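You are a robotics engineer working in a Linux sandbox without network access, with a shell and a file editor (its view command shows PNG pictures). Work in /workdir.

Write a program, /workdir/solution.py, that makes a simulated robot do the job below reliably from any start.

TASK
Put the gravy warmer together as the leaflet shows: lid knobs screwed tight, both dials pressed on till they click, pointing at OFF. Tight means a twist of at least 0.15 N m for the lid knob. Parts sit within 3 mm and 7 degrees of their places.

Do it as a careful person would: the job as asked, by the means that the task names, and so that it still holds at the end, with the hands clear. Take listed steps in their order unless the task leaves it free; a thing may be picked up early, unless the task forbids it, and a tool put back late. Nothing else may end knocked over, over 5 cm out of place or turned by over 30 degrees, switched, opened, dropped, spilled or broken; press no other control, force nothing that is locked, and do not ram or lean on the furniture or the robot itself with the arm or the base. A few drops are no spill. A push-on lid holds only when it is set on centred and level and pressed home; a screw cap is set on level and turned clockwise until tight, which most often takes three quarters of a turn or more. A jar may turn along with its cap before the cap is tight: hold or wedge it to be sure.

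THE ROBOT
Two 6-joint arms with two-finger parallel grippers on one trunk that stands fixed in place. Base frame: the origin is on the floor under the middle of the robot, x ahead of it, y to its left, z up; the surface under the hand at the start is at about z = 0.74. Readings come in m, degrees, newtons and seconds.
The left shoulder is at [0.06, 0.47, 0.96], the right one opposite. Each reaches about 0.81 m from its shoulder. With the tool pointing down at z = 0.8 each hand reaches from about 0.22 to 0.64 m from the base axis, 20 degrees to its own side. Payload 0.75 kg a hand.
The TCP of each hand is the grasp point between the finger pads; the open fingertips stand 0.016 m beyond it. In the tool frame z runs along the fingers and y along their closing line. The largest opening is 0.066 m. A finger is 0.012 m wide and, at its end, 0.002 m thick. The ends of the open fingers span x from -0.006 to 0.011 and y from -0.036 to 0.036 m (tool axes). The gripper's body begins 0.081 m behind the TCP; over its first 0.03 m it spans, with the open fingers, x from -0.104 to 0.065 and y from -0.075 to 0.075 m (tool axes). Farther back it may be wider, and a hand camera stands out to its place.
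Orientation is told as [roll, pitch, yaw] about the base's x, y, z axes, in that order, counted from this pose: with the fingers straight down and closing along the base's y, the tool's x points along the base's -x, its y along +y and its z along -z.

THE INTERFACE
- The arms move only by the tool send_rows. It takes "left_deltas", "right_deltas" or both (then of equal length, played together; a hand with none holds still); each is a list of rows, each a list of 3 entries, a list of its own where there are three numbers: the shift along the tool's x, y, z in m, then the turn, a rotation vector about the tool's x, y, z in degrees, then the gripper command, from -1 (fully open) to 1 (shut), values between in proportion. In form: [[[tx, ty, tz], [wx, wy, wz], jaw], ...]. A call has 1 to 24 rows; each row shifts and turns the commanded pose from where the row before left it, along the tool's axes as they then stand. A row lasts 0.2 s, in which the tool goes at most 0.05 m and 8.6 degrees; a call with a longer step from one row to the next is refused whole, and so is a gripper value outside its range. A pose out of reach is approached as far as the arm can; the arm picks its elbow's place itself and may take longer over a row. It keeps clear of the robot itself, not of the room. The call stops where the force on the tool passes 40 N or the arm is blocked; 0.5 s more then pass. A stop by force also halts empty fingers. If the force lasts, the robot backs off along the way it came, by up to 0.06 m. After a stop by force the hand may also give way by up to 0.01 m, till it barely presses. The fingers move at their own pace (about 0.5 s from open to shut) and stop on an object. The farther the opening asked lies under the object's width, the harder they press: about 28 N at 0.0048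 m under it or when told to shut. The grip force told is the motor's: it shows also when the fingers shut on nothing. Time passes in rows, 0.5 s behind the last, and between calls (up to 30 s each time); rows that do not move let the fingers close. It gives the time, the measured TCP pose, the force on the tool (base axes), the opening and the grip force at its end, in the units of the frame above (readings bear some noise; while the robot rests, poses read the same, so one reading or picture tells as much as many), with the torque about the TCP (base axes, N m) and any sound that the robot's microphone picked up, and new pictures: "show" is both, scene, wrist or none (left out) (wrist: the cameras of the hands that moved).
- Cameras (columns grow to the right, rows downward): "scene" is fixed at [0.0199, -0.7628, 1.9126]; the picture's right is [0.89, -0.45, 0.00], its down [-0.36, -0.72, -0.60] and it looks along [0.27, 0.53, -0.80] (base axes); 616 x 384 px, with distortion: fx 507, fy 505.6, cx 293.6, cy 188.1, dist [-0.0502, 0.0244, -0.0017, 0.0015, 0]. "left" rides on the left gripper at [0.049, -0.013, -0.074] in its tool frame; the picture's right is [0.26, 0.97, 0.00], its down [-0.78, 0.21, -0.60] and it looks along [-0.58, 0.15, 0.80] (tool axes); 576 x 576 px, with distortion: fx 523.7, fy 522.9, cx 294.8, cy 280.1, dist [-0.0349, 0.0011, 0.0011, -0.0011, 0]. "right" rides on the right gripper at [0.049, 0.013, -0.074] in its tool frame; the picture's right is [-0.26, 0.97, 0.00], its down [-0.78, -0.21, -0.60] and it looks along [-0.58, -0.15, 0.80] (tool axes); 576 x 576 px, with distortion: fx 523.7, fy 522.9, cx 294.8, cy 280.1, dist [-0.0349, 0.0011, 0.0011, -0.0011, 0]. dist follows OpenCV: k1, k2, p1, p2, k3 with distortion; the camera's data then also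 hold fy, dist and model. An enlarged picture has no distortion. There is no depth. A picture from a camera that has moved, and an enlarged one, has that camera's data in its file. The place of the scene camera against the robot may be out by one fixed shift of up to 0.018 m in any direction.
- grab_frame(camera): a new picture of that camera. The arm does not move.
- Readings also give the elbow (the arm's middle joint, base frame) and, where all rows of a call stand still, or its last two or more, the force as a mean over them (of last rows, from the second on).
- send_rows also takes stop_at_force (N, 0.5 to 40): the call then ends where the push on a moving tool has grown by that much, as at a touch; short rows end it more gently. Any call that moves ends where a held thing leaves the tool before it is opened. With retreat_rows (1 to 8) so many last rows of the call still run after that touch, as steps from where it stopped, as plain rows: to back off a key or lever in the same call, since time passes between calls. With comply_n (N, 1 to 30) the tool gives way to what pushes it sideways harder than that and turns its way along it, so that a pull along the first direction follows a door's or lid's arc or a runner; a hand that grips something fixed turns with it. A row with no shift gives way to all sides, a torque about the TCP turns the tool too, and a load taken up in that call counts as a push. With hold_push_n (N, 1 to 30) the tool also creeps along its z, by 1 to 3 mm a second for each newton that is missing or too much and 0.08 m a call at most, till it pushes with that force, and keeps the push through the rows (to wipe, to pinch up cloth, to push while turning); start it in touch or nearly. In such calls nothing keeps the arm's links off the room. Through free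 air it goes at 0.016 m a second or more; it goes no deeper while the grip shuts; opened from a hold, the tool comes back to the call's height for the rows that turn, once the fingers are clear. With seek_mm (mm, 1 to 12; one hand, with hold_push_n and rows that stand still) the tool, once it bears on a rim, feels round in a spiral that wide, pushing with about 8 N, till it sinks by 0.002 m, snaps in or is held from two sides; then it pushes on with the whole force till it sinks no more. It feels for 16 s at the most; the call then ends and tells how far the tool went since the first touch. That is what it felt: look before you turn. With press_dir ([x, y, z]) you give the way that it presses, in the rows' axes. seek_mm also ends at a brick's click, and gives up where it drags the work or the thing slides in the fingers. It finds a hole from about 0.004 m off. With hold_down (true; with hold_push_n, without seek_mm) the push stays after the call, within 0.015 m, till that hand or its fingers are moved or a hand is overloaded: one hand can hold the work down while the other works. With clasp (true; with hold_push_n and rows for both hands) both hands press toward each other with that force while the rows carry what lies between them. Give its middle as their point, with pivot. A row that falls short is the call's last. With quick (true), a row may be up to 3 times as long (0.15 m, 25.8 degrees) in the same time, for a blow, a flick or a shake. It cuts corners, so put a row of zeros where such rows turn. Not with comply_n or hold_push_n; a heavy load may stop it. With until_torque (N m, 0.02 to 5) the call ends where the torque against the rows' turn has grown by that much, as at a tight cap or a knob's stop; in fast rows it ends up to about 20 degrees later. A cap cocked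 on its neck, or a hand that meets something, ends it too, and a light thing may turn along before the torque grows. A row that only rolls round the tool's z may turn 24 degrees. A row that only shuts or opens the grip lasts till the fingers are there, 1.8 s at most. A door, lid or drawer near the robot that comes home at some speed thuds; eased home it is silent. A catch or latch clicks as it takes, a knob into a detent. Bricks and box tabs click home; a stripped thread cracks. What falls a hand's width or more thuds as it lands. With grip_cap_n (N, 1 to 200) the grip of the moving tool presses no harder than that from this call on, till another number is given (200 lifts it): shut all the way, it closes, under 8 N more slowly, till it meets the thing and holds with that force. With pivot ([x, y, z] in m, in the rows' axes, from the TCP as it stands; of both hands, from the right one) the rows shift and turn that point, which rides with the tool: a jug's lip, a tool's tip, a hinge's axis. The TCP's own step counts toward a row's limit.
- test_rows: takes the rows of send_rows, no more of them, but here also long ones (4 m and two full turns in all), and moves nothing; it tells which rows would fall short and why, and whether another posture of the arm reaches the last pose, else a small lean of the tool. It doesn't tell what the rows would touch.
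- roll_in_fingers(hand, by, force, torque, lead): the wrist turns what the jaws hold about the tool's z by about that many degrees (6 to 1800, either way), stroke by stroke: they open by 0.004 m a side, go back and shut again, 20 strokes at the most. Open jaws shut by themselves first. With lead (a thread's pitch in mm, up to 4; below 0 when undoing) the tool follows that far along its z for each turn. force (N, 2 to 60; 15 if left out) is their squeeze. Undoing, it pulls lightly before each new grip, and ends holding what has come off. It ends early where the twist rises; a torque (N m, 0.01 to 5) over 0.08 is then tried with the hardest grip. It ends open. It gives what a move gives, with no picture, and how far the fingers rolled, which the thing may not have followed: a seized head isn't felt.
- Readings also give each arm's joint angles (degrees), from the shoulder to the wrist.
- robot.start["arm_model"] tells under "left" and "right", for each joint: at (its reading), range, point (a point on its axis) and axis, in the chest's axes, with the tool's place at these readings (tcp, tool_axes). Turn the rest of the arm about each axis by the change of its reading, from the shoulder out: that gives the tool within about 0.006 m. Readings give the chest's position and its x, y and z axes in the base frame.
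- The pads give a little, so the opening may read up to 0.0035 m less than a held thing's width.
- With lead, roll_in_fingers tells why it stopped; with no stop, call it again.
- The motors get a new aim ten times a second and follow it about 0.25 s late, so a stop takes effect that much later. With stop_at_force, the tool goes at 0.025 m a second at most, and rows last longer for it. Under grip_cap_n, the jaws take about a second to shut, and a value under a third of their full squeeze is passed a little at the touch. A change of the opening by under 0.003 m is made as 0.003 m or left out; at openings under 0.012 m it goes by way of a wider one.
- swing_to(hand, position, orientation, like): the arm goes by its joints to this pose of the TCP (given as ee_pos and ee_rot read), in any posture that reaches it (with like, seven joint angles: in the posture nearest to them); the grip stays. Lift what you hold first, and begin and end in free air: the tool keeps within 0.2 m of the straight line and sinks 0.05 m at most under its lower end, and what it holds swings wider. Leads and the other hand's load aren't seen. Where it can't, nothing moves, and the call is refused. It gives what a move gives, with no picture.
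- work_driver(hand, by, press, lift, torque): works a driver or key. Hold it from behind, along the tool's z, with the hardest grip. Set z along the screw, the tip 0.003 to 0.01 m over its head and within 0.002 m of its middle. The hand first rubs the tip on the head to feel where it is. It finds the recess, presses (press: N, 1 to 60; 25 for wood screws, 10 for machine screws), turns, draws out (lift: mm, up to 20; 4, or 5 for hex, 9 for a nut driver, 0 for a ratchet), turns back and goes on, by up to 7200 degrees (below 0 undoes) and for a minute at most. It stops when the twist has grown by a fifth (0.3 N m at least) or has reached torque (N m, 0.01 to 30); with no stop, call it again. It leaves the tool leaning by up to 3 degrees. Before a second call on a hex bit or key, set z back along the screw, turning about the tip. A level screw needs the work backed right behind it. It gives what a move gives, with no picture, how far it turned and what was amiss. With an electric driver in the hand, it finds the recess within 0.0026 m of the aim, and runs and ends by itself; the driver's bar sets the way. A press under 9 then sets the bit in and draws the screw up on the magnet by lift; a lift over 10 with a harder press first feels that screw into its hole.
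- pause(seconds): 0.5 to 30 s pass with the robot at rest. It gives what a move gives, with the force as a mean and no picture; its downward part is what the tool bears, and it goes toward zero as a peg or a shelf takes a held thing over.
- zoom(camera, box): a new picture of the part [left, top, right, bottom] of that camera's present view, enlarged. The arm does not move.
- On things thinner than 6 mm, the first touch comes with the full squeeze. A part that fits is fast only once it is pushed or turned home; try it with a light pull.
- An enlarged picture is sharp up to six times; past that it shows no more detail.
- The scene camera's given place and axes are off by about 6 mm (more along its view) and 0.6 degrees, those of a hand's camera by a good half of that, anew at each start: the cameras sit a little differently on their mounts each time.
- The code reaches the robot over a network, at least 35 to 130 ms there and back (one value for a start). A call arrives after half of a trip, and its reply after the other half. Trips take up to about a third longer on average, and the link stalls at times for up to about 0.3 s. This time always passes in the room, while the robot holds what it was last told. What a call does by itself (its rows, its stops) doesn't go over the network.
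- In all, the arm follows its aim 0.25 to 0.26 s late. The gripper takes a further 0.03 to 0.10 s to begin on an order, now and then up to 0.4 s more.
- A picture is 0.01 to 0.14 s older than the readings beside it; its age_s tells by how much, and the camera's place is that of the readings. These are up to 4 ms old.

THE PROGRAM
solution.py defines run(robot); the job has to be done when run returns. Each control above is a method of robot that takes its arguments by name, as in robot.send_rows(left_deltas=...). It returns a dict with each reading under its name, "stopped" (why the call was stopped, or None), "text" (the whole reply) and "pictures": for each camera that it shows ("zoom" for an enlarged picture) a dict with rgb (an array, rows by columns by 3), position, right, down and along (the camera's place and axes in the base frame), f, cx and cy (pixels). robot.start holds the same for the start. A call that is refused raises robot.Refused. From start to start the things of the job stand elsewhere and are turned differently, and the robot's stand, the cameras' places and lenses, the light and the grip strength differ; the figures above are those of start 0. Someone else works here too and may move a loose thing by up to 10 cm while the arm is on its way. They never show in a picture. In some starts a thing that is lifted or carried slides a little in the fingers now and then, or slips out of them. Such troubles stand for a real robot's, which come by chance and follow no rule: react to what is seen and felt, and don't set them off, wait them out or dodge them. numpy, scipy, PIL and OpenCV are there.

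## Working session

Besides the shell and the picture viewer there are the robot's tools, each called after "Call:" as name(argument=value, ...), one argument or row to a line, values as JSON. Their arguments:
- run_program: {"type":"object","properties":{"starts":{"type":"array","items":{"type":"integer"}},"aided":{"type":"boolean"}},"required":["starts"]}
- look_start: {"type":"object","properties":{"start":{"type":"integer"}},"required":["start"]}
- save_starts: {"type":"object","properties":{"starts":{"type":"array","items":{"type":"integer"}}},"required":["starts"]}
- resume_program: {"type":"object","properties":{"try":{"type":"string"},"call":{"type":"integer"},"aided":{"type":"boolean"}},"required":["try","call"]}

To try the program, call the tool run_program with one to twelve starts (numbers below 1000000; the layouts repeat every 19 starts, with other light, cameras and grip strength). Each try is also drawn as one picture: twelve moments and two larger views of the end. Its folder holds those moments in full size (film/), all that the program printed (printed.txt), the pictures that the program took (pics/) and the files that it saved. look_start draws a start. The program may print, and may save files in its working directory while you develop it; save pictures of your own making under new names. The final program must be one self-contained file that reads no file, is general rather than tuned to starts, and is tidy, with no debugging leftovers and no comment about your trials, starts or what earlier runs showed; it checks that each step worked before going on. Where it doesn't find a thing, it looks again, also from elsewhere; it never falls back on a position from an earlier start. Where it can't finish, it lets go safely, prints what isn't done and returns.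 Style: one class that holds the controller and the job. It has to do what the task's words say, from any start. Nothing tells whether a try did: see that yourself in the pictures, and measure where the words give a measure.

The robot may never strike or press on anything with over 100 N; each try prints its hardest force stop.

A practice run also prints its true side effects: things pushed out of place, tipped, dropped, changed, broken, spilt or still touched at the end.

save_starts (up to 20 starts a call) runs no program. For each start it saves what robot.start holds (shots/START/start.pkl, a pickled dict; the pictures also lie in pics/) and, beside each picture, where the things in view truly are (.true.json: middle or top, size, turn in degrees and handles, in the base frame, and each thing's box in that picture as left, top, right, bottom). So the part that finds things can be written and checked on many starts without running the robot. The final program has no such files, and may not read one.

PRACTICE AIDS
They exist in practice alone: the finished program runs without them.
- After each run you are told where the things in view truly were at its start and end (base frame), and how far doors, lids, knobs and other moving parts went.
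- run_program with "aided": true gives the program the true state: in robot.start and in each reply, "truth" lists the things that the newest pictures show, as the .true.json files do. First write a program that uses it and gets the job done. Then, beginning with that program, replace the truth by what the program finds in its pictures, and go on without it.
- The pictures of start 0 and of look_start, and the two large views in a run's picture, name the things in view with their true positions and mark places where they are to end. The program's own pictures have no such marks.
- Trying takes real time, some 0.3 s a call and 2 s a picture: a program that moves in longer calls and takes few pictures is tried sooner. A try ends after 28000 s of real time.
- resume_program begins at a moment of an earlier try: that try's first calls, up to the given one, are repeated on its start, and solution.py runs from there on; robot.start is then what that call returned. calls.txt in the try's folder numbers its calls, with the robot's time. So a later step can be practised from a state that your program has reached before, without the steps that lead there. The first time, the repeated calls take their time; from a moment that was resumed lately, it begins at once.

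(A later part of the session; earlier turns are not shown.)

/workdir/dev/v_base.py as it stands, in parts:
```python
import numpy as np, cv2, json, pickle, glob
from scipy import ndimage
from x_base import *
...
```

```bash
cd /workdir
mkdir -p src; cat > src/a_geometry.py <<'E'
"""Puts the gravy warmer together in the leaflet's order: dials, crocks, lids, collars, knobs.

Lengths are millimetres, angles degrees, and a pose is a 4 x 4 matrix. Everything is found with the
hand cameras by fitting edge models; the warmer's top is the landmark that calibrates both arms.
"""
from types import SimpleNamespace as Record

import cv2
import numpy as np
from scipy import ndimage

# ---------------------------------------------------------------- geometry

UP = np.array([0.0, 0.0, 1.0])
norm = np.linalg.norm


def unit(v):
    return v / np.maximum(norm(v, axis=-1, keepdims=True), 1e-12)


def wrap(angle):
    return (angle + 180.0) % 360.0 - 180.0


def heading(v):
    return np.degrees(np.arctan2(v[1], v[0]))


def angle_between(a, b):
    return np.degrees(np.arccos(np.clip(unit(a) @ unit(b), -1, 1)))


def shift(x=0.0, y=0.0, z=0.0):
    pose = np.eye(4)
    pose[:3, 3] = x, y, z
    return pose


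def turn(x=0.0, y=0.0, z=0.0):
    """The pose that turns by the rotation vector (x, y, z)."""
    pose = np.eye(4)
    pose[:3, :3] = cv2.Rodrigues(np.radians([float(x), float(y), float(z)]))[0]
    return pose


def twist(v):
    """The pose of a six-vector: rotation vector, then shift."""
    return placed(turn(*v[:3]), v[3:])


def untwist(pose):
    return np.r_[np.degrees(Rotation.from_matrix(pose[:3, :3]).as_rotvec()), pose[:3, 3]]


def placed(pose, point):
    """The same orientation at another point."""
    pose = pose.copy()
    pose[:3, 3] = point
    return pose


def inverse(pose):
    out = np.eye(4)
    out[:3, :3] = pose[:3, :3].T
    out[:3, 3] = -pose[:3, 3] @ pose[:3, :3]
    return out


def apply(pose, points):
    return np.asarray(points) @ pose[:3, :3].T + pose[:3, 3]


def blend(a, b, share):
    """The pose part way along the straight line from a to b."""
    return a @ twist(untwist(inverse(a) @ b) * share)


def aligned(pose, axis):
    """The pose, tipped about its origin the shortest way until its z lies along the axis."""
    hinge = np.cross(pose[:3, 2], axis)
    hinge = unit(hinge) if norm(hinge) > 1e-9 else pose[:3, 0]
    return placed(turn(*hinge * angle_between(pose[:3, 2], axis)) @ pose, pose[:3, 3])


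def jacobian(function, at, step=1e-2):
    base = function(at)
    return np.array([(function(at + d) - base) / step for d in np.eye(len(at)) * step]).T


# ---------------------------------------------------------------- arm and hand

UPPER_ARM, FOREARM, HAND = (59.6, 0.0, 300.0), 300.0, 199.7
JOINT_LOW = np.array([-120.0, -60.0, 22.0, -150.0, 14.0, -168.0])
JOINT_HIGH = np.array([120.0, 67.0, 150.0, 150.0, 120.0, 168.0])
JOINT_STIFFNESS = np.array([0.75, 3.7, 3.7, 0.18, 0.65, 0.18])      # N m per degree
OPENING = 66.0
FINGERS_DOWN = np.diag([-1.0, 1.0, -1.0, 1.0])

# One finger in the tool frame, y counted outward from its gripping face.
FINGER_OUTLINE = np.array([[14.6, 19.7, -23.2], [7.06, 1.7, 16.1], [7.06, 0, 16.1], [-2.9, 0, 16.1], [-30.5, 7.6, -60]])
FINGER_SOLIDS = (
    np.array([[7.06, 0, 16.1], [7.06, 1.7, 16.1], [-2.9, 0, 16.1], [-2.9, 1.7, 16.1], [17.9, 5.6, -40],
              [17.9, 27.4, -40], [-30.5, 7.6, -60], [-30.5, 30, -60], [18, 7.6, -60], [18, 30, -60]]),
    np.array([[x, y, z] for y in (6.0, 25.0) for x, z in ((18, -38), (26, -46), (29, -53), (28, -61), (12, -61))]))


def links(arm, q):
    """The frames at the six joints and the tool's pose."""
    waist = shift(*arm.shoulder) @ turn(z=q[0])
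    shoulder = waist @ turn(y=q[1])
    elbow = shoulder @ shift(*UPPER_ARM) @ turn(y=q[2])
    forearm = elbow @ shift(z=FOREARM) @ turn(z=q[3])
    wrist = forearm @ turn(y=q[4])
    flange = wrist @ turn(z=q[5])
    return waist, shoulder, elbow, forearm, wrist, flange, flange @ shift(z=HAND)


def forward(arm, q):
    return links(arm, q)[-1]


def joints_for(arm, pose):
    """The joint angles that give a tool pose, elbow up and wrist bent down; None beyond the arm's length."""
    wrist = apply(pose, [0, 0, -HAND]) - arm.shoulder
    reach, upper = norm(wrist), norm(UPPER_ARM)
    if not 100 < reach < upper + FOREARM:
        return None
    crank = np.arctan2(UPPER_ARM[0], UPPER_ARM[2])
    rise = np.arccos((reach ** 2 + upper ** 2 - FOREARM ** 2) / (2 * reach * upper))
    bend = np.arccos((reach ** 2 - upper ** 2 - FOREARM ** 2) / (2 * upper * FOREARM))
    q = np.degrees([np.arctan2(wrist[1], wrist[0]), np.arctan2(norm(wrist[:2]), wrist[2]) - rise - crank, bend + crank])
    m = (turn(z=q[0]) @ turn(y=q[1] + q[2]))[:3, :3].T @ pose[:3, :3]
    return np.r_[q, np.degrees([np.arctan2(m[1, 2], m[0, 2]), np.arccos(np.clip(m[2, 2], -1, 1)),
                                np.arctan2(m[2, 1], -m[2, 0])])]


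def motion_per_joint(arm, q, point):
    """Columns: how the tool turns and a point on it shifts for one degree of each joint."""
    frames = links(arm, q)[:6]
    axes = np.array([f[:3, k] for f, k in zip(frames, (2, 1, 1, 2, 1, 2))])
    levers = point - np.array([f[:3, 3] for f in frames])
    return np.r_[axes.T, np.radians(np.cross(axes, levers)).T]


def friction_band(q):
    """How far each joint's command leads its reading: the middle of the band in which it sticks, and half its width."""
    upper, fore = np.sin(np.radians([q[1] + 11.2, q[1] + q[2]]))
    load = 6.8 * upper + 4.2 * fore + 0.8 * np.sin(np.radians(q[1] + q[2] + q[4] * np.cos(np.radians(q[3]))))
    half = np.array([0.1, 0.35 + 0.12 * load, 0.55, 0.15, 0.2, 0.15])
    return np.array([0.0, -half[1], -0.33, 0.0, -0.12, 0.0]), half


def hand_pose(azimuth, lean, point=(0, 0, 0)):
    """The tool with a level closing line, its fingers leaning from straight down toward the azimuth."""
    return shift(*point) @ turn(z=azimuth) @ turn(y=-lean) @ FINGERS_DOWN


def finger_points(points, side, width):
    return (points + [0, width / 2, 0]) * [1, side, 1]


E
sed -i 's/^from scipy import ndimage/from scipy import ndimage\nfrom scipy.spatial.transform import Rotation/' src/a_geometry.py
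cat > src/b_vision.py <<'E'
# ---------------------------------------------------------------- pictures and edge models
# An edge model is an array with one row for each sample: a point, then the edge's direction there.

FRAME = 576
DIRECTIONS = 12


def polyline(corners, spacing):
    rows = []
    for a, b in zip(np.asarray(corners[:-1], float), np.asarray(corners[1:], float)):
        count = max(1, round(norm(b - a) / spacing))
        shares = (np.arange(count)[:, None] + 0.5) / count
        rows.append(np.c_[a + shares * (b - a), np.tile(unit(b - a), (count, 1))])
    return np.vstack(rows)


def circle(radius, z, count):
    a = (np.arange(count) + 0.5) * 2 * np.pi / count
    return np.c_[radius * np.cos(a), radius * np.sin(a), np.full(count, z), -np.sin(a), np.cos(a), np.zeros(count)]


def moved(pose, edges):
    return np.c_[apply(pose, edges[:, :3]), edges[:, 3:] @ pose[:3, :3].T]


def to_pixels(view, local):
    return local[..., :2] / np.maximum(local[..., 2:], 3.0) * view.focal + view.centre


def project(view, points):
    return to_pixels(view, apply(inverse(view.pose), points))


def on_plane(view, pixels, point, normal=UP):
    """Where the rays through pixels meet a plane."""
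    rays = np.insert((np.asarray(pixels, float) - view.centre) / view.focal, 2, 1.0, axis=-1) @ view.pose[:3, :3].T
    eye = view.pose[:3, 3]
    return eye + rays * ((point - eye) @ normal / (rays @ normal))[..., None]


def sample(image, pixels):
    pixels = np.asarray(pixels, np.float32)
    grid = pixels if pixels.ndim == 3 else pixels[None]
    values = cv2.remap(image, grid, None, cv2.INTER_LINEAR)
    return values if pixels.ndim == 3 else values[0]


def hull_mask(view, points):
    mask = np.zeros(view.rgb.shape[:2], np.uint8)
    cv2.fillConvexPoly(mask, cv2.convexHull(np.clip(project(view, points), -2e4, 2e4).round().astype(np.int32)), 1)
    return mask


def prepare_edges(view):
    """Adds the colour gradients and, for each edge direction, the distance to the nearest such edge."""
    smooth = cv2.GaussianBlur(np.sqrt(view.rgb.astype(np.float32) + 4), (0, 0), 1.1)
    dx, dy = cv2.Sobel(smooth, -1, 1, 0) / 8, cv2.Sobel(smooth, -1, 0, 1) / 8
    xx, yy, xy = (dx * dx).sum(2), (dy * dy).sum(2), (dx * dy).sum(2)
    strength = np.sqrt(np.hypot(xx - yy, 2 * xy))
    normal = np.arctan2(2 * xy, xx - yy) / 2
    view.gradient = np.dstack([xx - yy, 2 * xy]) * view.clear[..., None]
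    view.faint = max(0.045, 3.0 * np.percentile(strength[::3, ::3], 35))
    grid = np.dstack(np.meshgrid(*map(np.arange, strength.shape[::-1])))
    step = np.dstack([np.cos(normal), np.sin(normal)])
    ridge = (strength >= sample(strength, grid + step)) & (strength >= sample(strength, grid - step))
    flank = np.minimum(sample(strength, grid + 3 * step), sample(strength, grid - 3 * step))
    ridge &= (strength - flank > view.faint) & (view.clear > 0)
    count, labels, stats, _ = cv2.connectedComponentsWithStats(ridge.astype(np.uint8))
    ridge &= stats[labels, cv2.CC_STAT_AREA] >= 7
    bins = normal * DIRECTIONS / np.pi
    view.ridge = ridge
    view.distance = np.array([cv2.distanceTransform(
        (~(ridge & (abs((bins - k + DIRECTIONS / 2) % DIRECTIONS - DIRECTIONS / 2) < 1.3))).astype(np.uint8),
        cv2.DIST_L2, 3).clip(0, 999) for k in range(DIRECTIONS)])
    return view


def seen_edges(view, pose, edges):
    """Of a posed edge model: the samples in clear view, their pixels, normals and pixel shifts per twist."""
    local = inverse(view.pose) @ pose
    points = apply(local, edges[:, :3])
    pixels = to_pixels(view, points)
    along = unit(to_pixels(view, points + 0.01 * edges[:, 3:] @ local[:3, :3].T) - pixels)
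    moves = np.concatenate([np.radians(np.cross(np.eye(3)[:, None], edges[None, :, :3])),
                            np.repeat(np.eye(3)[:, None], len(edges), axis=1)]) @ local[:3, :3].T
    slopes = (to_pixels(view, points + 0.01 * moves) - pixels) * 100
    clear = (sample(view.clear, pixels) > 0) & (points[:, 2] > 10)
    return Record(pixels=pixels, normals=along[:, ::-1] * [-1, 1], slopes=slopes, clear=clear)


def search_pose(view, model, pose, spread, rng, tries=2500):
    """Coarse to fine random search for the pose at which a model lies on the picture's edges.

    model(eye) gives the edges seen from a point of its own frame; spread is the covariance of the twist.
    """
    edges = model(apply(inverse(pose), view.pose[:3, 3]))
    seen = seen_edges(view, pose, edges)
    if seen.clear.sum() < 12:
        return pose
    across = np.einsum('kni,ni->nk', seen.slopes, seen.normals)[seen.clear]
    effect, prior = across.T @ across / len(across), np.linalg.inv(spread)
    extent = np.sqrt(np.trace(effect @ spread))
    near = np.flatnonzero((abs(seen.pixels - FRAME / 2) < FRAME / 2 + extent).all(1))
    near = near[::max(1, round(len(near) / 140))]
    points = edges[near, :3].astype(np.float32)
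    bins = np.round(np.arctan2(*seen.normals[near].T[::-1]) * DIRECTIONS / np.pi).astype(int) % DIRECTIONS
    local = (inverse(view.pose) @ pose).astype(np.float32)
    best, step, blur = np.zeros((1, 6)), spread * 1.5, max(2.0, 0.55 * extent)
    while True:
        noise = rng.standard_normal((tries, 6)) @ np.linalg.cholesky(step).T
        twists = np.r_[best, best[rng.integers(len(best), size=tries)] + noise]
        turns = local[:3, :3] @ Rotation.from_rotvec(np.radians(twists[:, :3])).as_matrix().astype(np.float32)
        cloud = points @ turns.transpose(0, 2, 1) + apply(local, twists[:, None, 3:].astype(np.float32))
        u, v = np.clip(to_pixels(view, cloud) + 0.5, 0, FRAME - 1).astype(np.int32).transpose(2, 0, 1)
        close = np.where(view.clear[v, u] > 0, np.maximum(0, 1 - view.distance[bins, v, u] / (1.6 * blur)), 0.25)
        score = close.sum(1) / max(12, seen.clear[near].sum()) - 0.004 * np.einsum('ni,ij,nj->n', twists, prior, twists)
        best = twists[np.argsort(-score)[:24]]
        if blur < 1.3:
            return pose @ twist(best[0])
        step, blur, tries = np.linalg.inv(prior + effect * 9 / blur ** 2), blur * 0.66, 700


def edge_offsets(view, seen, reach):
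    """For each sample, the offset along its normal to the nearest edge of its direction (nan where there is none)."""
    steps = np.arange(-reach - 1, reach + 1.1, 0.5)
    gradient = sample(view.gradient, seen.pixels[:, None] + steps[:, None] * seen.normals[:, None])
    nx, ny = seen.normals.T[..., None]
    strength = np.sqrt(np.maximum(0, gradient[..., 0] * (nx * nx - ny * ny) + gradient[..., 1] * 2 * nx * ny))
    square = strength ** 2 > 0.7 * norm(gradient, axis=2)
    strength = ndimage.gaussian_filter1d(strength, 0.8, axis=1)
    before, here, after = strength[:, :-2], strength[:, 1:-1], strength[:, 2:]
    peak = (here > before) & (here >= after) & (here > view.faint * 1.2) & square[:, 1:-1] & seen.clear[:, None]
    offsets = steps[1:-1] + 0.25 * (after - before) / np.maximum(2 * here - before - after, 1e-9)
    pick = np.where(peak, abs(offsets) - 0.3 * np.log(here + 1e-9), np.inf).argmin(1)
    rows = np.arange(len(pick))
    return np.where(peak[rows, pick], offsets[rows, pick], np.nan), here[rows, pick] / view.faint


def refine_pose(views, model, pose, expected, spread):
    """Least squares on the edges of some views, with a prior. The match is the share of samples that lie on an edge."""
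    prior = np.linalg.inv(spread)
    for reach in (3.0, 3.0, 2.0, 2.0, 1.5):
        weight, pull, hits, count = prior.copy(), prior @ untwist(inverse(pose) @ expected), 0, 0
        for view in views:
            seen = seen_edges(view, pose, model(apply(inverse(pose), view.pose[:3, 3])))
            offsets, strength = edge_offsets(view, seen, reach)
            found = ~np.isnan(offsets)
            across, offsets = np.einsum('kni,ni->nk', seen.slopes, seen.normals)[found], offsets[found]
            trust = np.minimum(1, strength[found] / 4) / (1 + (2.5 * offsets / reach) ** 2) ** 2
            trust *= 160 / max(40, trust.sum())
            weight += across.T @ (across * trust[:, None])
            pull += across.T @ (trust * offsets)
            hits, count = hits + (abs(offsets) < 1.0).sum(), count + seen.clear.sum()
        pose = pose @ twist(np.linalg.solve(weight, pull))
    return Record(pose=pose, spread=np.linalg.inv(weight), match=hits / max(count, 30), hits=hits)


def fit_pose(view, model, expected, spread, rng, rounds=1):
    fits = [refine_pose([view], model, search_pose(view, model, expected, spread, rng), expected, spread)
            for _ in range(rounds)]
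    return max(fits, key=lambda fit: fit.hits)


def variances(*deviations):
    return np.diag(np.square(np.array(deviations, float)))


def overhead(view, image, z, low, high, cell):
    """An image of the view, redrawn as the level plane z seen from above; also the cells' places."""
    places = np.dstack(np.meshgrid(np.arange(low[0], high[0], cell), np.arange(low[1], high[1], cell), [z]))
    return sample(image, project(view, places)), places


E
cat > src/c_things.py <<'E'
# ---------------------------------------------------------------- the things of the job

TABLE, BOARD, DECK = 740.0, 752.0, 820.0        # heights of the table, a board and the warmer's top
WARMER_HALF = np.array([150.0, 97.5])
PLATE_HALF = np.array([35.0, 25.0])
WELLS = [np.array([x, 23.0, 0.0]) for x in (-75.0, 75.0)]       # red, cream; OFF lies toward +y of a shaft
SHAFTS = [np.array([x, -69.0, 0.0]) for x in (-75.0, 75.0)]
CORNERS = np.array([[-1, -1, 0], [1, -1, 0], [1, 1, 0], [-1, 1, 0], [-1, -1, 0]])
PLATE_EDGES = np.vstack([polyline(shaft + CORNERS * np.r_[PLATE_HALF, 0], 2.0) for shaft in SHAFTS])
WELL_EDGES = [moved(shift(*well), circle(56.5, 0, 70)) for well in WELLS]


def dark_plates(view):
    """Poses at which the plane of the warmer's top shows a dark rectangle of a dial plate's size, best first."""
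    cell, found = 2.0, []
    image = np.dstack([np.log(view.rgb.mean(2) + 10), view.clear]).astype(np.float32)
    flat, places = overhead(view, image, DECK, (180, -280), (780, 320), cell)
    size, (a, b) = flat.shape[1::-1], np.round(PLATE_HALF / cell).astype(int)
    for yaw in range(0, 180, 6):
        warp = cv2.getRotationMatrix2D((size[0] / 2, size[1] / 2), yaw, 1)
        grey, clear = cv2.warpAffine(flat, warp, size).transpose(2, 0, 1)
        sides = []
        for axis, half, box in ((1, a, (3, 2 * b - 5)), (0, b, (2 * a - 5, 3))):
            strip = cv2.blur(grey, box)
            sides += [np.roll(strip, s * (half + 3), axis) - np.roll(strip, s * (half - 3), axis) for s in (1, -1)]
        score = np.min(sides, axis=0) * (cv2.blur(clear, (2 * a, 2 * b)) > 0.95)
        _, value, _, at = cv2.minMaxLoc(score)
        column, row = cv2.invertAffineTransform(warp) @ np.r_[at, 1]
        found.append((value, shift(*places[0, 0] + [column * cell, row * cell, 0]) @ turn(z=yaw)))
    return [pose for value, pose in sorted(found, key=lambda item: -item[0])[:3] if value > 0.08]


E
cat > src/d_motion.py <<'E'
# ---------------------------------------------------------------- controller and job

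class WarmerAssembly:
    """Drives both arms and assembles the warmer."""

    def __init__(self, robot):
        self.robot = robot
        self.rng = np.random.default_rng(0)
        self.arms = [self.new_arm('left', 1, 0), self.new_arm('right', -1, 12)]
        # Estimated together: for each arm six joint offsets and the camera's seat, then the warmer's place and yaw.
        self.state = np.r_[np.zeros(24), 0, 0, DECK, 0]
        self.doubt = variances(*[0.8, 0.6, 0.8, 2, 1.5, 2.5, 0.3, 0.3, 0.3, 3, 3, 3.5] * 2, 1, 1, 0.3, 1)
        self.parts = []
        self.read(robot.start)

    def new_arm(self, name, side, index):
        start = self.robot.start
        model, picture = start['arm_model'][name], start['pictures'][name]
        arm = Record(name=name, side=side, offsets=slice(index, index + 6), seat=slice(index + 6, index + 12),
                     shoulder=np.round((np.array(model['point'][1]) + start['chest position']) * 1000),
                     signs=np.array([-side, 1, 1, -side, 1, -side]), jaw=-1.0, command=None, bias=np.zeros(6),
                     lens=Record(focal=picture['f'], centre=np.array([picture['cx'], picture['cy']])), held=None)
        camera = shift(*picture['position'] * 1000)
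        camera[:3, :3] = np.c_[picture['right'], picture['down'], picture['along']]
        arm.mount = twist(untwist(inverse(forward(arm, np.delete(model['at'], 2) * arm.signs)) @ camera))
        return arm

    # ------------------------------------------------------------ readings and true poses

    def read(self, reply):
        self.reply = reply
        for arm in self.arms:
            q = np.delete(reply[arm.name + '_joint angles'], 2) * arm.signs
            point = forward(arm, q)[:3, 3]
            slopes = motion_per_joint(arm, q, point)[3:]
            miss = np.array(reply[arm.name + '_ee_pos']) * 1000 - point
            arm.q = q + slopes.T @ np.linalg.solve(slopes @ slopes.T + 8 * np.eye(3), miss)
            arm.width = reply[arm.name + '_width'] * 1000
            arm.force = np.array(reply[arm.name + '_wrist_force'])
        return reply

    def tool(self, arm):
        return forward(arm, arm.q + self.state[arm.offsets])

    def camera_mount(self, arm, state=None):
        return arm.mount @ twist((self.state if state is None else state)[arm.seat])

    def warmer(self, state=None):
        x, y, z, yaw = (self.state if state is None else state)[24:]
        return shift(x, y, z) @ turn(z=yaw)

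    def solve(self, arm, pose):
        """The joint readings at which the tool truly has this pose, or None."""
        q = joints_for(arm, pose)
        if q is not None:
            q = q - self.state[arm.offsets]
            if (q > JOINT_LOW).all() and (q < JOINT_HIGH).all():
                return q
        return None

    # ------------------------------------------------------------ motion

    def swing(self, arm, q):
        """Sets the arm's command outright, so that the rows after it start from a known one."""
        pose = forward(arm, q)
        angles = Rotation.from_matrix((pose @ FINGERS_DOWN)[:3, :3]).as_euler('xyz', degrees=True)
        self.read(self.robot.swing_to(hand=arm.name, position=(pose[:3, 3] / 1000).tolist(),
                                      orientation=angles.tolist()))
        arm.command = q

    def send(self, arm, commands, **options):
        """Plays joint commands as rows; False if the robot cut them short."""
        rows, pose = [], forward(arm, arm.command)
        for q in commands:
            whole = untwist(inverse(pose) @ forward(arm, q))
            count = int(max(norm(whole[:3]) / 8.0, norm(whole[3:]) / 46.0)) + 1
            for between in np.linspace(arm.command, q, count + 1)[1:]:
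                step = untwist(inverse(pose) @ forward(arm, between))
                rows.append([(step[3:] / 1000).tolist(), step[:3].tolist(), arm.jaw])
                pose = forward(arm, between)
            arm.command = q
        for first in range(0, len(rows), 24):
            reply = self.read(self.robot.send_rows(**{arm.name + '_deltas': rows[first:first + 24]}, **options))
            if reply['stopped'] or 'out of reach' in reply['text']:
                print('CUT', reply['stopped'], [l for l in reply['text'].split('\n') if 'reach' in l])
                return False
        return True

    def follow(self, arm, path):
        """Leads the joints along a path of readings in free air, each command ahead by that joint's friction."""
        commands, sense = [], np.zeros(6)
        for before, q in zip([arm.q] + list(path), path):
            middle, half = friction_band(q)
            sense = np.where(abs(q - before) > 0.01, np.sign(q - before), sense)
            if not commands:
                commands.append(before + middle + arm.bias + 0.8 * sense * half)
            commands.append(q + middle + arm.bias + sense * half)
        start = arm.q
        done = self.send(arm, commands)
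        steady = (sense * (arm.q - start) > 1.0) & (abs(path[-1] - path[len(path) // 2]) > 0.3)
        arm.bias += np.where(steady, [0.2, 0.5, 0.4, 0.2, 0.3, 0.2], 0) * np.clip(path[-1] - arm.q, -1.5, 1.5)
        return done

    @staticmethod
    def eased(count):
        shares = np.linspace(0, 1, max(2, int(np.ceil(count * 1.5))) + 1)[1:]
        return shares ** 2 * (3 - 2 * shares)

    def glide(self, arm, pose, pace=15.0):
        """Moves the tool along a straight line; pace is the longest step of a row."""
        start = self.tool(arm)
        whole = untwist(inverse(start) @ pose)
        path = [joints_for(arm, blend(start, pose, share))
                for share in self.eased(max(norm(whole[3:]), 5 * norm(whole[:3])) / pace)]
        return self.follow(arm, [q - self.state[arm.offsets] for q in path])

    def sweep(self, arm, goal):
        """Moves all joints evenly to the given readings."""
        poses = [forward(arm, q) for q in np.linspace(arm.q, goal, 7)]
        steps = np.array([untwist(inverse(a) @ b) for a, b in zip(poses, poses[1:])])
        count = max(norm(steps[:, :3], axis=1).sum() / 7.5, norm(steps[:, 3:], axis=1).sum() / 42)
        return self.follow(arm, [arm.q + (goal - arm.q) * share for share in self.eased(count)])

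    def settle(self, arm, pose, point=(0, 0, 0), within=(1.0, 1.5), tries=6):
        """Nudges single joints until a point of the tool is near enough its place: (sideways, in height)."""
        goal, boost, last = apply(pose, point), np.zeros(6), np.zeros(6)
        weights = np.r_[np.full(3, 0.5), 1 / within[0], 1 / within[0], 1 / within[1]]
        for attempt in range(tries + 1):
            tool = self.tool(arm)
            miss = np.r_[untwist(pose @ inverse(tool))[:3], goal - apply(tool, point)]
            if norm(miss[3:5]) < within[0] and abs(miss[5]) < within[1] and norm(miss[:3]) < 2.0:
                return True
            if attempt == tries:
                return False
            slopes = motion_per_joint(arm, arm.q + self.state[arm.offsets], goal) * weights[:, None]
            choices = []
            for free in ([0, 4], [0], [4], [1], [0, 1], [1, 4], [0, 1, 4], [0, 3, 4, 5], [0, 1, 3, 4, 5], range(6)):
                step, part = np.zeros(6), slopes[:, free]
                step[free] = np.linalg.solve(part.T @ part + 0.05 * np.eye(len(free)), part.T @ (miss * weights))
                choices.append((norm(slopes @ step - miss * weights) ** 2 + (step != 0) @ [.1, .2, .6, .1, .1, .05], step))
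            step = min(choices, key=lambda choice: choice[0])[1]
            sense, before = np.sign(step), arm.q
            boost = np.where(sense == last, boost, 0)
            middle, half = friction_band(arm.q)
            self.send(arm, [arm.q + step + middle + arm.bias + sense * (0.9 * half + boost)])
            boost = np.where(sense * (arm.q - before) < 0.4 * abs(step), boost + [.05, .12, .12, .12, .1, .12], boost / 2)
            last = sense

    def set_jaws(self, arm, width):
        arm.jaw = float(np.clip(1 - 2 * width / OPENING, -1, 1))
        self.send(arm, [arm.command] * 2)

    # ------------------------------------------------------------ looking

    def look(self, arm, around=None):
        """A picture of the arm's camera, enlarged about some points if they are given."""
        tool = self.tool(arm)
        view = Record(arm=arm, q=arm.q, tool=tool, pose=tool @ self.camera_mount(arm), **vars(arm.lens))
        box = np.array([0, 0, FRAME, FRAME])
        if around is not None:
            pixels = project(view, around)
            half = np.clip(np.ptp(pixels, axis=0).max() / 2, 56, FRAME / 2)
            middle = np.clip((pixels.min(0) + pixels.max(0)) / 2, half, FRAME - half)
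            box = np.r_[middle - half, middle + half]
        picture = self.robot.zoom(camera=arm.name, box=[int(round(b)) for b in box])['pictures']['zoom']
        view.rgb = np.ascontiguousarray(picture['rgb'])
        view.focal, view.centre = np.float32(picture['f']), np.float32([picture['cx'], picture['cy']])
        view.width = arm.width
        hidden = sum(hull_mask(view, apply(tool, finger_points(solid, side, arm.width)))
                     for solid in FINGER_SOLIDS for side in (1, -1))
        view.clear = cv2.erode((hidden == 0).astype(np.uint8), np.ones((11, 11)), borderValue=0)
        return prepare_edges(view)

    def viewpoint(self, arm, point, orientation, distance, pixel=(294, 190)):
        """The tool pose of this orientation at which a point shows at a pixel, that far from the camera."""
        ray = unit(np.r_[(pixel - arm.lens.centre) / arm.lens.focal, 1])
        return placed(orientation, point) @ shift(*-apply(self.camera_mount(arm), ray * distance))

    def learn(self, predict, slack, view, model, least, rounds=1):
        """Fits a model whose pose in the camera follows from the state, and corrects the state by what is found.

        slack is the covariance of what the state cannot explain. Returns the fit, or None if it is poor.
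        """
        expected = predict(self.state)
        slopes = jacobian(lambda state: untwist(inverse(expected) @ predict(state)), self.state)
        spread = slopes @ self.doubt @ slopes.T + slack
        fit = fit_pose(view, model, view.pose @ expected, spread, self.rng, rounds)
        if fit.match < least or fit.hits < 40:
            return None
        gain = self.doubt @ slopes.T @ np.linalg.inv(spread)
        fit.change = untwist(inverse(view.pose @ expected) @ fit.pose)
        self.state = self.state + gain @ fit.change
        self.doubt = self.doubt - gain @ (spread - fit.spread) @ gain.T
        return fit

    def calibrate_camera(self, arm, views):
        """Finds how the camera sits on the hand from the open fingers, which stand still in all its pictures."""
        view = Record(**vars(views[0]))
        view.rgb, view.clear = np.mean([v.rgb for v in views], axis=0), np.pad(np.ones((FRAME - 8,) * 2, np.uint8), 4)
        edges = np.vstack([polyline(finger_points(FINGER_OUTLINE, side, view.width), 1.0) for side in (1, -1)])
        return self.learn(lambda state: inverse(self.camera_mount(arm, state)), variances(*[0.05] * 3, *[0.1] * 3),
                          prepare_edges(view), lambda eye: edges, 0.6, rounds=2)

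    def warmer_edges(self, eye):
        return np.vstack([PLATE_EDGES] + WELL_EDGES)

    def sight_warmer(self, view, rounds=1):
        """Corrects the calibration, and the view's own place, by the warmer's top."""
        arm = view.arm

        def predict(state):
            return inverse(forward(arm, view.q + state[arm.offsets]) @ self.camera_mount(arm, state)) @ self.warmer(state)

        in_camera = predict(self.state)
        wobble = jacobian(lambda v: untwist(inverse(in_camera) @ twist(v) @ in_camera), np.zeros(6))
        slack = wobble @ variances(0.15, 0.15, 0.2, 0.5, 0.5, 0.5) @ wobble.T
        fit = self.learn(predict, slack, view, self.warmer_edges, 0.5, rounds)
        if fit:
            view.pose = self.warmer() @ inverse(fit.pose) @ view.pose
            view.tool = view.pose @ inverse(self.camera_mount(arm))
        return fit

    def find_warmer(self, view):
        fits = []
        for plate in dark_plates(view):
            for shaft in SHAFTS:
                for yaw in (0, 180):
                    guess = plate @ turn(z=yaw)
                    fit = fit_pose(view, lambda eye: moved(shift(*-shaft), self.warmer_edges(eye + shaft)), guess,
                                   variances(2.5, 2.5, 4, 8, 8, 10), self.rng)
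                    fits.append((fit.hits * fit.match, fit.pose @ shift(*-shaft)))
            if max(fit[0] for fit in fits) > 130:
                pose = max(fits, key=lambda fit: fit[0])[1]
                middle = on_plane(view, project(view, pose[:3, 3]), UP * DECK)
                self.state[24:] = np.r_[middle, heading(pose[:3, 0])]
                self.doubt[24:, 24:] += variances(15, 15, 0, 4)
                return self.sight_warmer(view, rounds=3)
        return None

E
cat > dev/dbg.py <<'E'


import pickle, time
np.set_printoptions(precision=2, suppress=True, linewidth=200)
class Spy:
    def __init__(s, robot):
        s.r = robot; s.start = robot.start; s.Refused = robot.Refused; s.n = 0; s.truth = robot.start.get('truth'); s.log = []
        s.known = {}
        s.keep(robot.start)
    def keep(s, r):
        if r.get('truth'): s.truth = r['truth']
    def __getattr__(s, name):
        def call(**kw):
            r = getattr(s.r, name)(**kw); s.n += 1; s.keep(r)
            s.log.append(dict(n=s.n, call=name, **{k: v for k, v in r.items() if k not in ('pictures', 'text')}))
            if 'pictures' in r and 'zoom' in r['pictures']: s.log[-1]['cam'] = {k: v for k, v in r['pictures']['zoom'].items() if k != 'rgb'}
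            for k in r:
                if 'sound' in k or 'heard' in k: print('   #%d' % s.n, k, r[k])
            return r
        return call
class Dev(WarmerAssembly):
    def __init__(s, robot):
        s.views = []; s.events = []
        super().__init__(Spy(robot))
    def look(s, arm, *a, **k):
        v = super().look(arm, *a, **k); v.n = s.robot.n
        s.views.append(dict(n=v.n, arm=arm.name, q=v.q, pose=v.pose, tool=v.tool, focal=v.focal, centre=v.centre, width=v.width, state=s.state.copy(), cmd=arm.command, tag=getattr(s, 'tag', '')))
        return v
    def sight_warmer(s, view, *a, **k):
        fit = super().sight_warmer(view, *a, **k)
        for d in s.views:
            if d['n'] == view.n and fit: d.update(fixed=view.pose, warmer=s.warmer(), spread=fit.spread, hits=fit.hits, match=fit.match, change=fit.change)
        return fit
    def true(s, name, near):
        c = [t for t in s.robot.truth if name in t['name']]
        return min(c, key=lambda t: norm(np.array(t['centre']) * 1000 - near)) if c else None
    def save(s):
        pickle.dump(dict(views=s.views, log=s.robot.log, events=s.events, state=s.state, doubt=s.doubt, arms=s.arms, truth0=s.robot.start.get('truth')), open('log.pkl', 'wb'))
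E
cat > dev/y1.py <<'E'
def run(robot):
    j = Dev(robot); t0 = time.time()
    try:
        for arm in j.arms:
            j.swing(arm, j.solve(arm, hand_pose(0, 0, [330, 470 * arm.side, 1050])))
        found = False
        for arm in j.arms:
            views = []
            j.tag = 'survey'
            for az, r, lean, z in ((-22, 300, -20, 1030), (8, 310, -20, 1030), (38, 330, -20, 1030), (32, 400, 0, 1070), (3, 400, 0, 1070), (48, 400, 5, 1120)):
                a = -arm.side * az
                j.sweep(arm, j.solve(arm, hand_pose(a, lean, arm.shoulder * [1, 1, 0] + apply(turn(z=a), [r, 0, z]))))
                views.append(j.look(arm))
            f = j.calibrate_camera(arm, views)
            print('fingers', f and (round(f.match, 2), f.change))
            j.tag = 'warmer'
            v = j.look(arm)
            f = j.sight_warmer(v, rounds=3) if found else j.find_warmer(v)
            found = True
            print('warmer', f and (round(f.match, 2), f.hits), j.state[24:], round(time.time() - t0))
            P = apply(j.warmer(), [0, -35, 0]); az = heading(P - arm.shoulder)
            for da, lean, d in ((45, 20, 330), (-45, 20, 330), (0, 25, 270), (20, 35, 220), (-20, 30, 220)):
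                q = j.solve(arm, j.viewpoint(arm, P, hand_pose(az + da, lean), d))
                if q is None: continue
                j.sweep(arm, q); e = arm.q - q
                f = j.sight_warmer(j.look(arm))
                print('  ', f and ('%.2f' % f.match, int(f.hits), f.change), e)
            j.sweep(arm, j.solve(arm, hand_pose(0, 0, [330, 470 * arm.side, 1050])))
        print(j.state, round(time.time() - t0))
    finally:
        j.save()
E
cat > dev/build.sh <<'E'
#!/bin/bash
cd /workdir
if [ -z "$1" ]; then cat src/[a-y]_*.py src/z_run.py > solution.py; else cat src/[a-y]_*.py dev/dbg.py "$@" > solution.py; fi
cat src/[a-y]_*.py dev/dbg.py > dev/sol.py
python3 -m py_compile solution.py && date
E
chmod +x dev/build.sh; dev/build.sh dev/y1.py
cat > dev/t1.py <<'E'
import sys; sys.path.insert(0,'dev')
from sol import *
import v_base,glob
class R:
    start=pickle.load(open('shots/12/start.pkl','rb')); Refused=Exception
    def zoom(s,camera,box):
        c=v_base.load(s.f); return {'pictures':{'zoom':dict(rgb=c.rgb,f=523.3,cx=294.8,cy=280.1)}}
r=R();j=Dev(r)
L=pickle.load(open('runs/005_start12/log.pkl','rb'))
h='right';arm=j.arms[1]
F=sorted(glob.glob(f'runs/005_start12/pics/*{h}.png'))[1:]
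I=[i for i,d in enumerate(L) if i and h in d['pictures']]
V=[]
t=time.time()
for f,i in list(zip(F,I))[:6]:
    r.f=f;j.read(L[i-1]);V.append(j.look(arm))
print(time.time()-t);t=time.time()
f=j.calibrate_camera(arm,V);print(f.match,f.change,time.time()-t)
for k,(f,i) in enumerate(list(zip(F,I))[1:12]):
    r.f=f;j.read(L[i-1]);v=j.look(arm);t=time.time()
    f=j.find_warmer(v) if k==0 else j.sight_warmer(v)
    print(f and (round(f.match,2),f.hits,f.change),j.state[24:],round(time.time()-t,2))
print(j.state)
E
python3 dev/t1.py
```

```text
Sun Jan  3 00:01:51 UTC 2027
1.232978343963623
1.0 [-0.29 -0.24  0.01 -0.48 -1.4  -8.47] 0.2854318618774414
(np.float64(0.94), np.int64(276), array([ 1.47, -2.38,  0.03,  0.09, -0.16,  0.37])) [419.67  -9.57 820.   -84.42] 0.48
(np.float64(0.9), np.int64(200), array([-0.67,  0.52, -0.31, -0.35, -3.05,  0.76])) [420.33  -8.77 820.02 -82.56] 0.05
(np.float64(0.9), np.int64(241), array([ 0.16, -0.06, -0.09,  0.08,  0.08,  0.34])) [420.52  -9.38 820.03 -82.96] 0.04
(np.float64(0.85), np.int64(273), array([ 0.18, -0.09, -0.04,  0.45,  1.44,  0.21])) [420.04  -9.2  820.03 -82.82] 0.04
(np.float64(0.82), np.int64(306), array([ 0.09, -0.05,  0.02,  0.02,  0.43,  0.55])) [419.91  -9.66 820.04 -82.86] 0.04
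(np.float64(0.92), np.int64(349), array([ 0.03, -0.1 , -0.04, -0.3 , -0.43,  0.26])) [419.79  -9.4  820.06 -82.89] 0.04
(np.float64(0.86), np.int64(204), array([ 0.08, -0.06,  0.05, -0.02, -0.58,  0.58])) [419.86  -9.54 820.09 -82.96] 0.04
(np.float64(0.85), np.int64(205), array([-0.17, -0.07, -0.08,  0.09, -1.05,  0.3 ])) [419.95  -9.27 820.15 -82.91] 0.04
(np.float64(0.93), np.int64(225), array([-0.06,  0.05,  0.06, -0.05, -0.14,  0.42])) [420.01  -9.24 820.16 -82.88] 0.04
(np.float64(0.78), np.int64(192), array([ 0.05, -0.13,  0.03,  0.25, -1.27,  0.34])) [420.08  -9.08 820.21 -82.92] 0.04
(np.float64(0.93), np.int64(165), array([ 0.04, -0.08,  0.03,  0.14,  0.13, -0.55])) [419.96  -9.12 820.21 -82.91] 0.04
[  0.     0.     0.     0.     0.     0.     0.     0.     0.     0.     0.     0.    -0.64   0.08   0.11   2.25  -0.81  -2.4   -0.09  -0.23  -0.18   1.59  -5.97   6.27 419.96  -9.12 820.21 -82.91]
```

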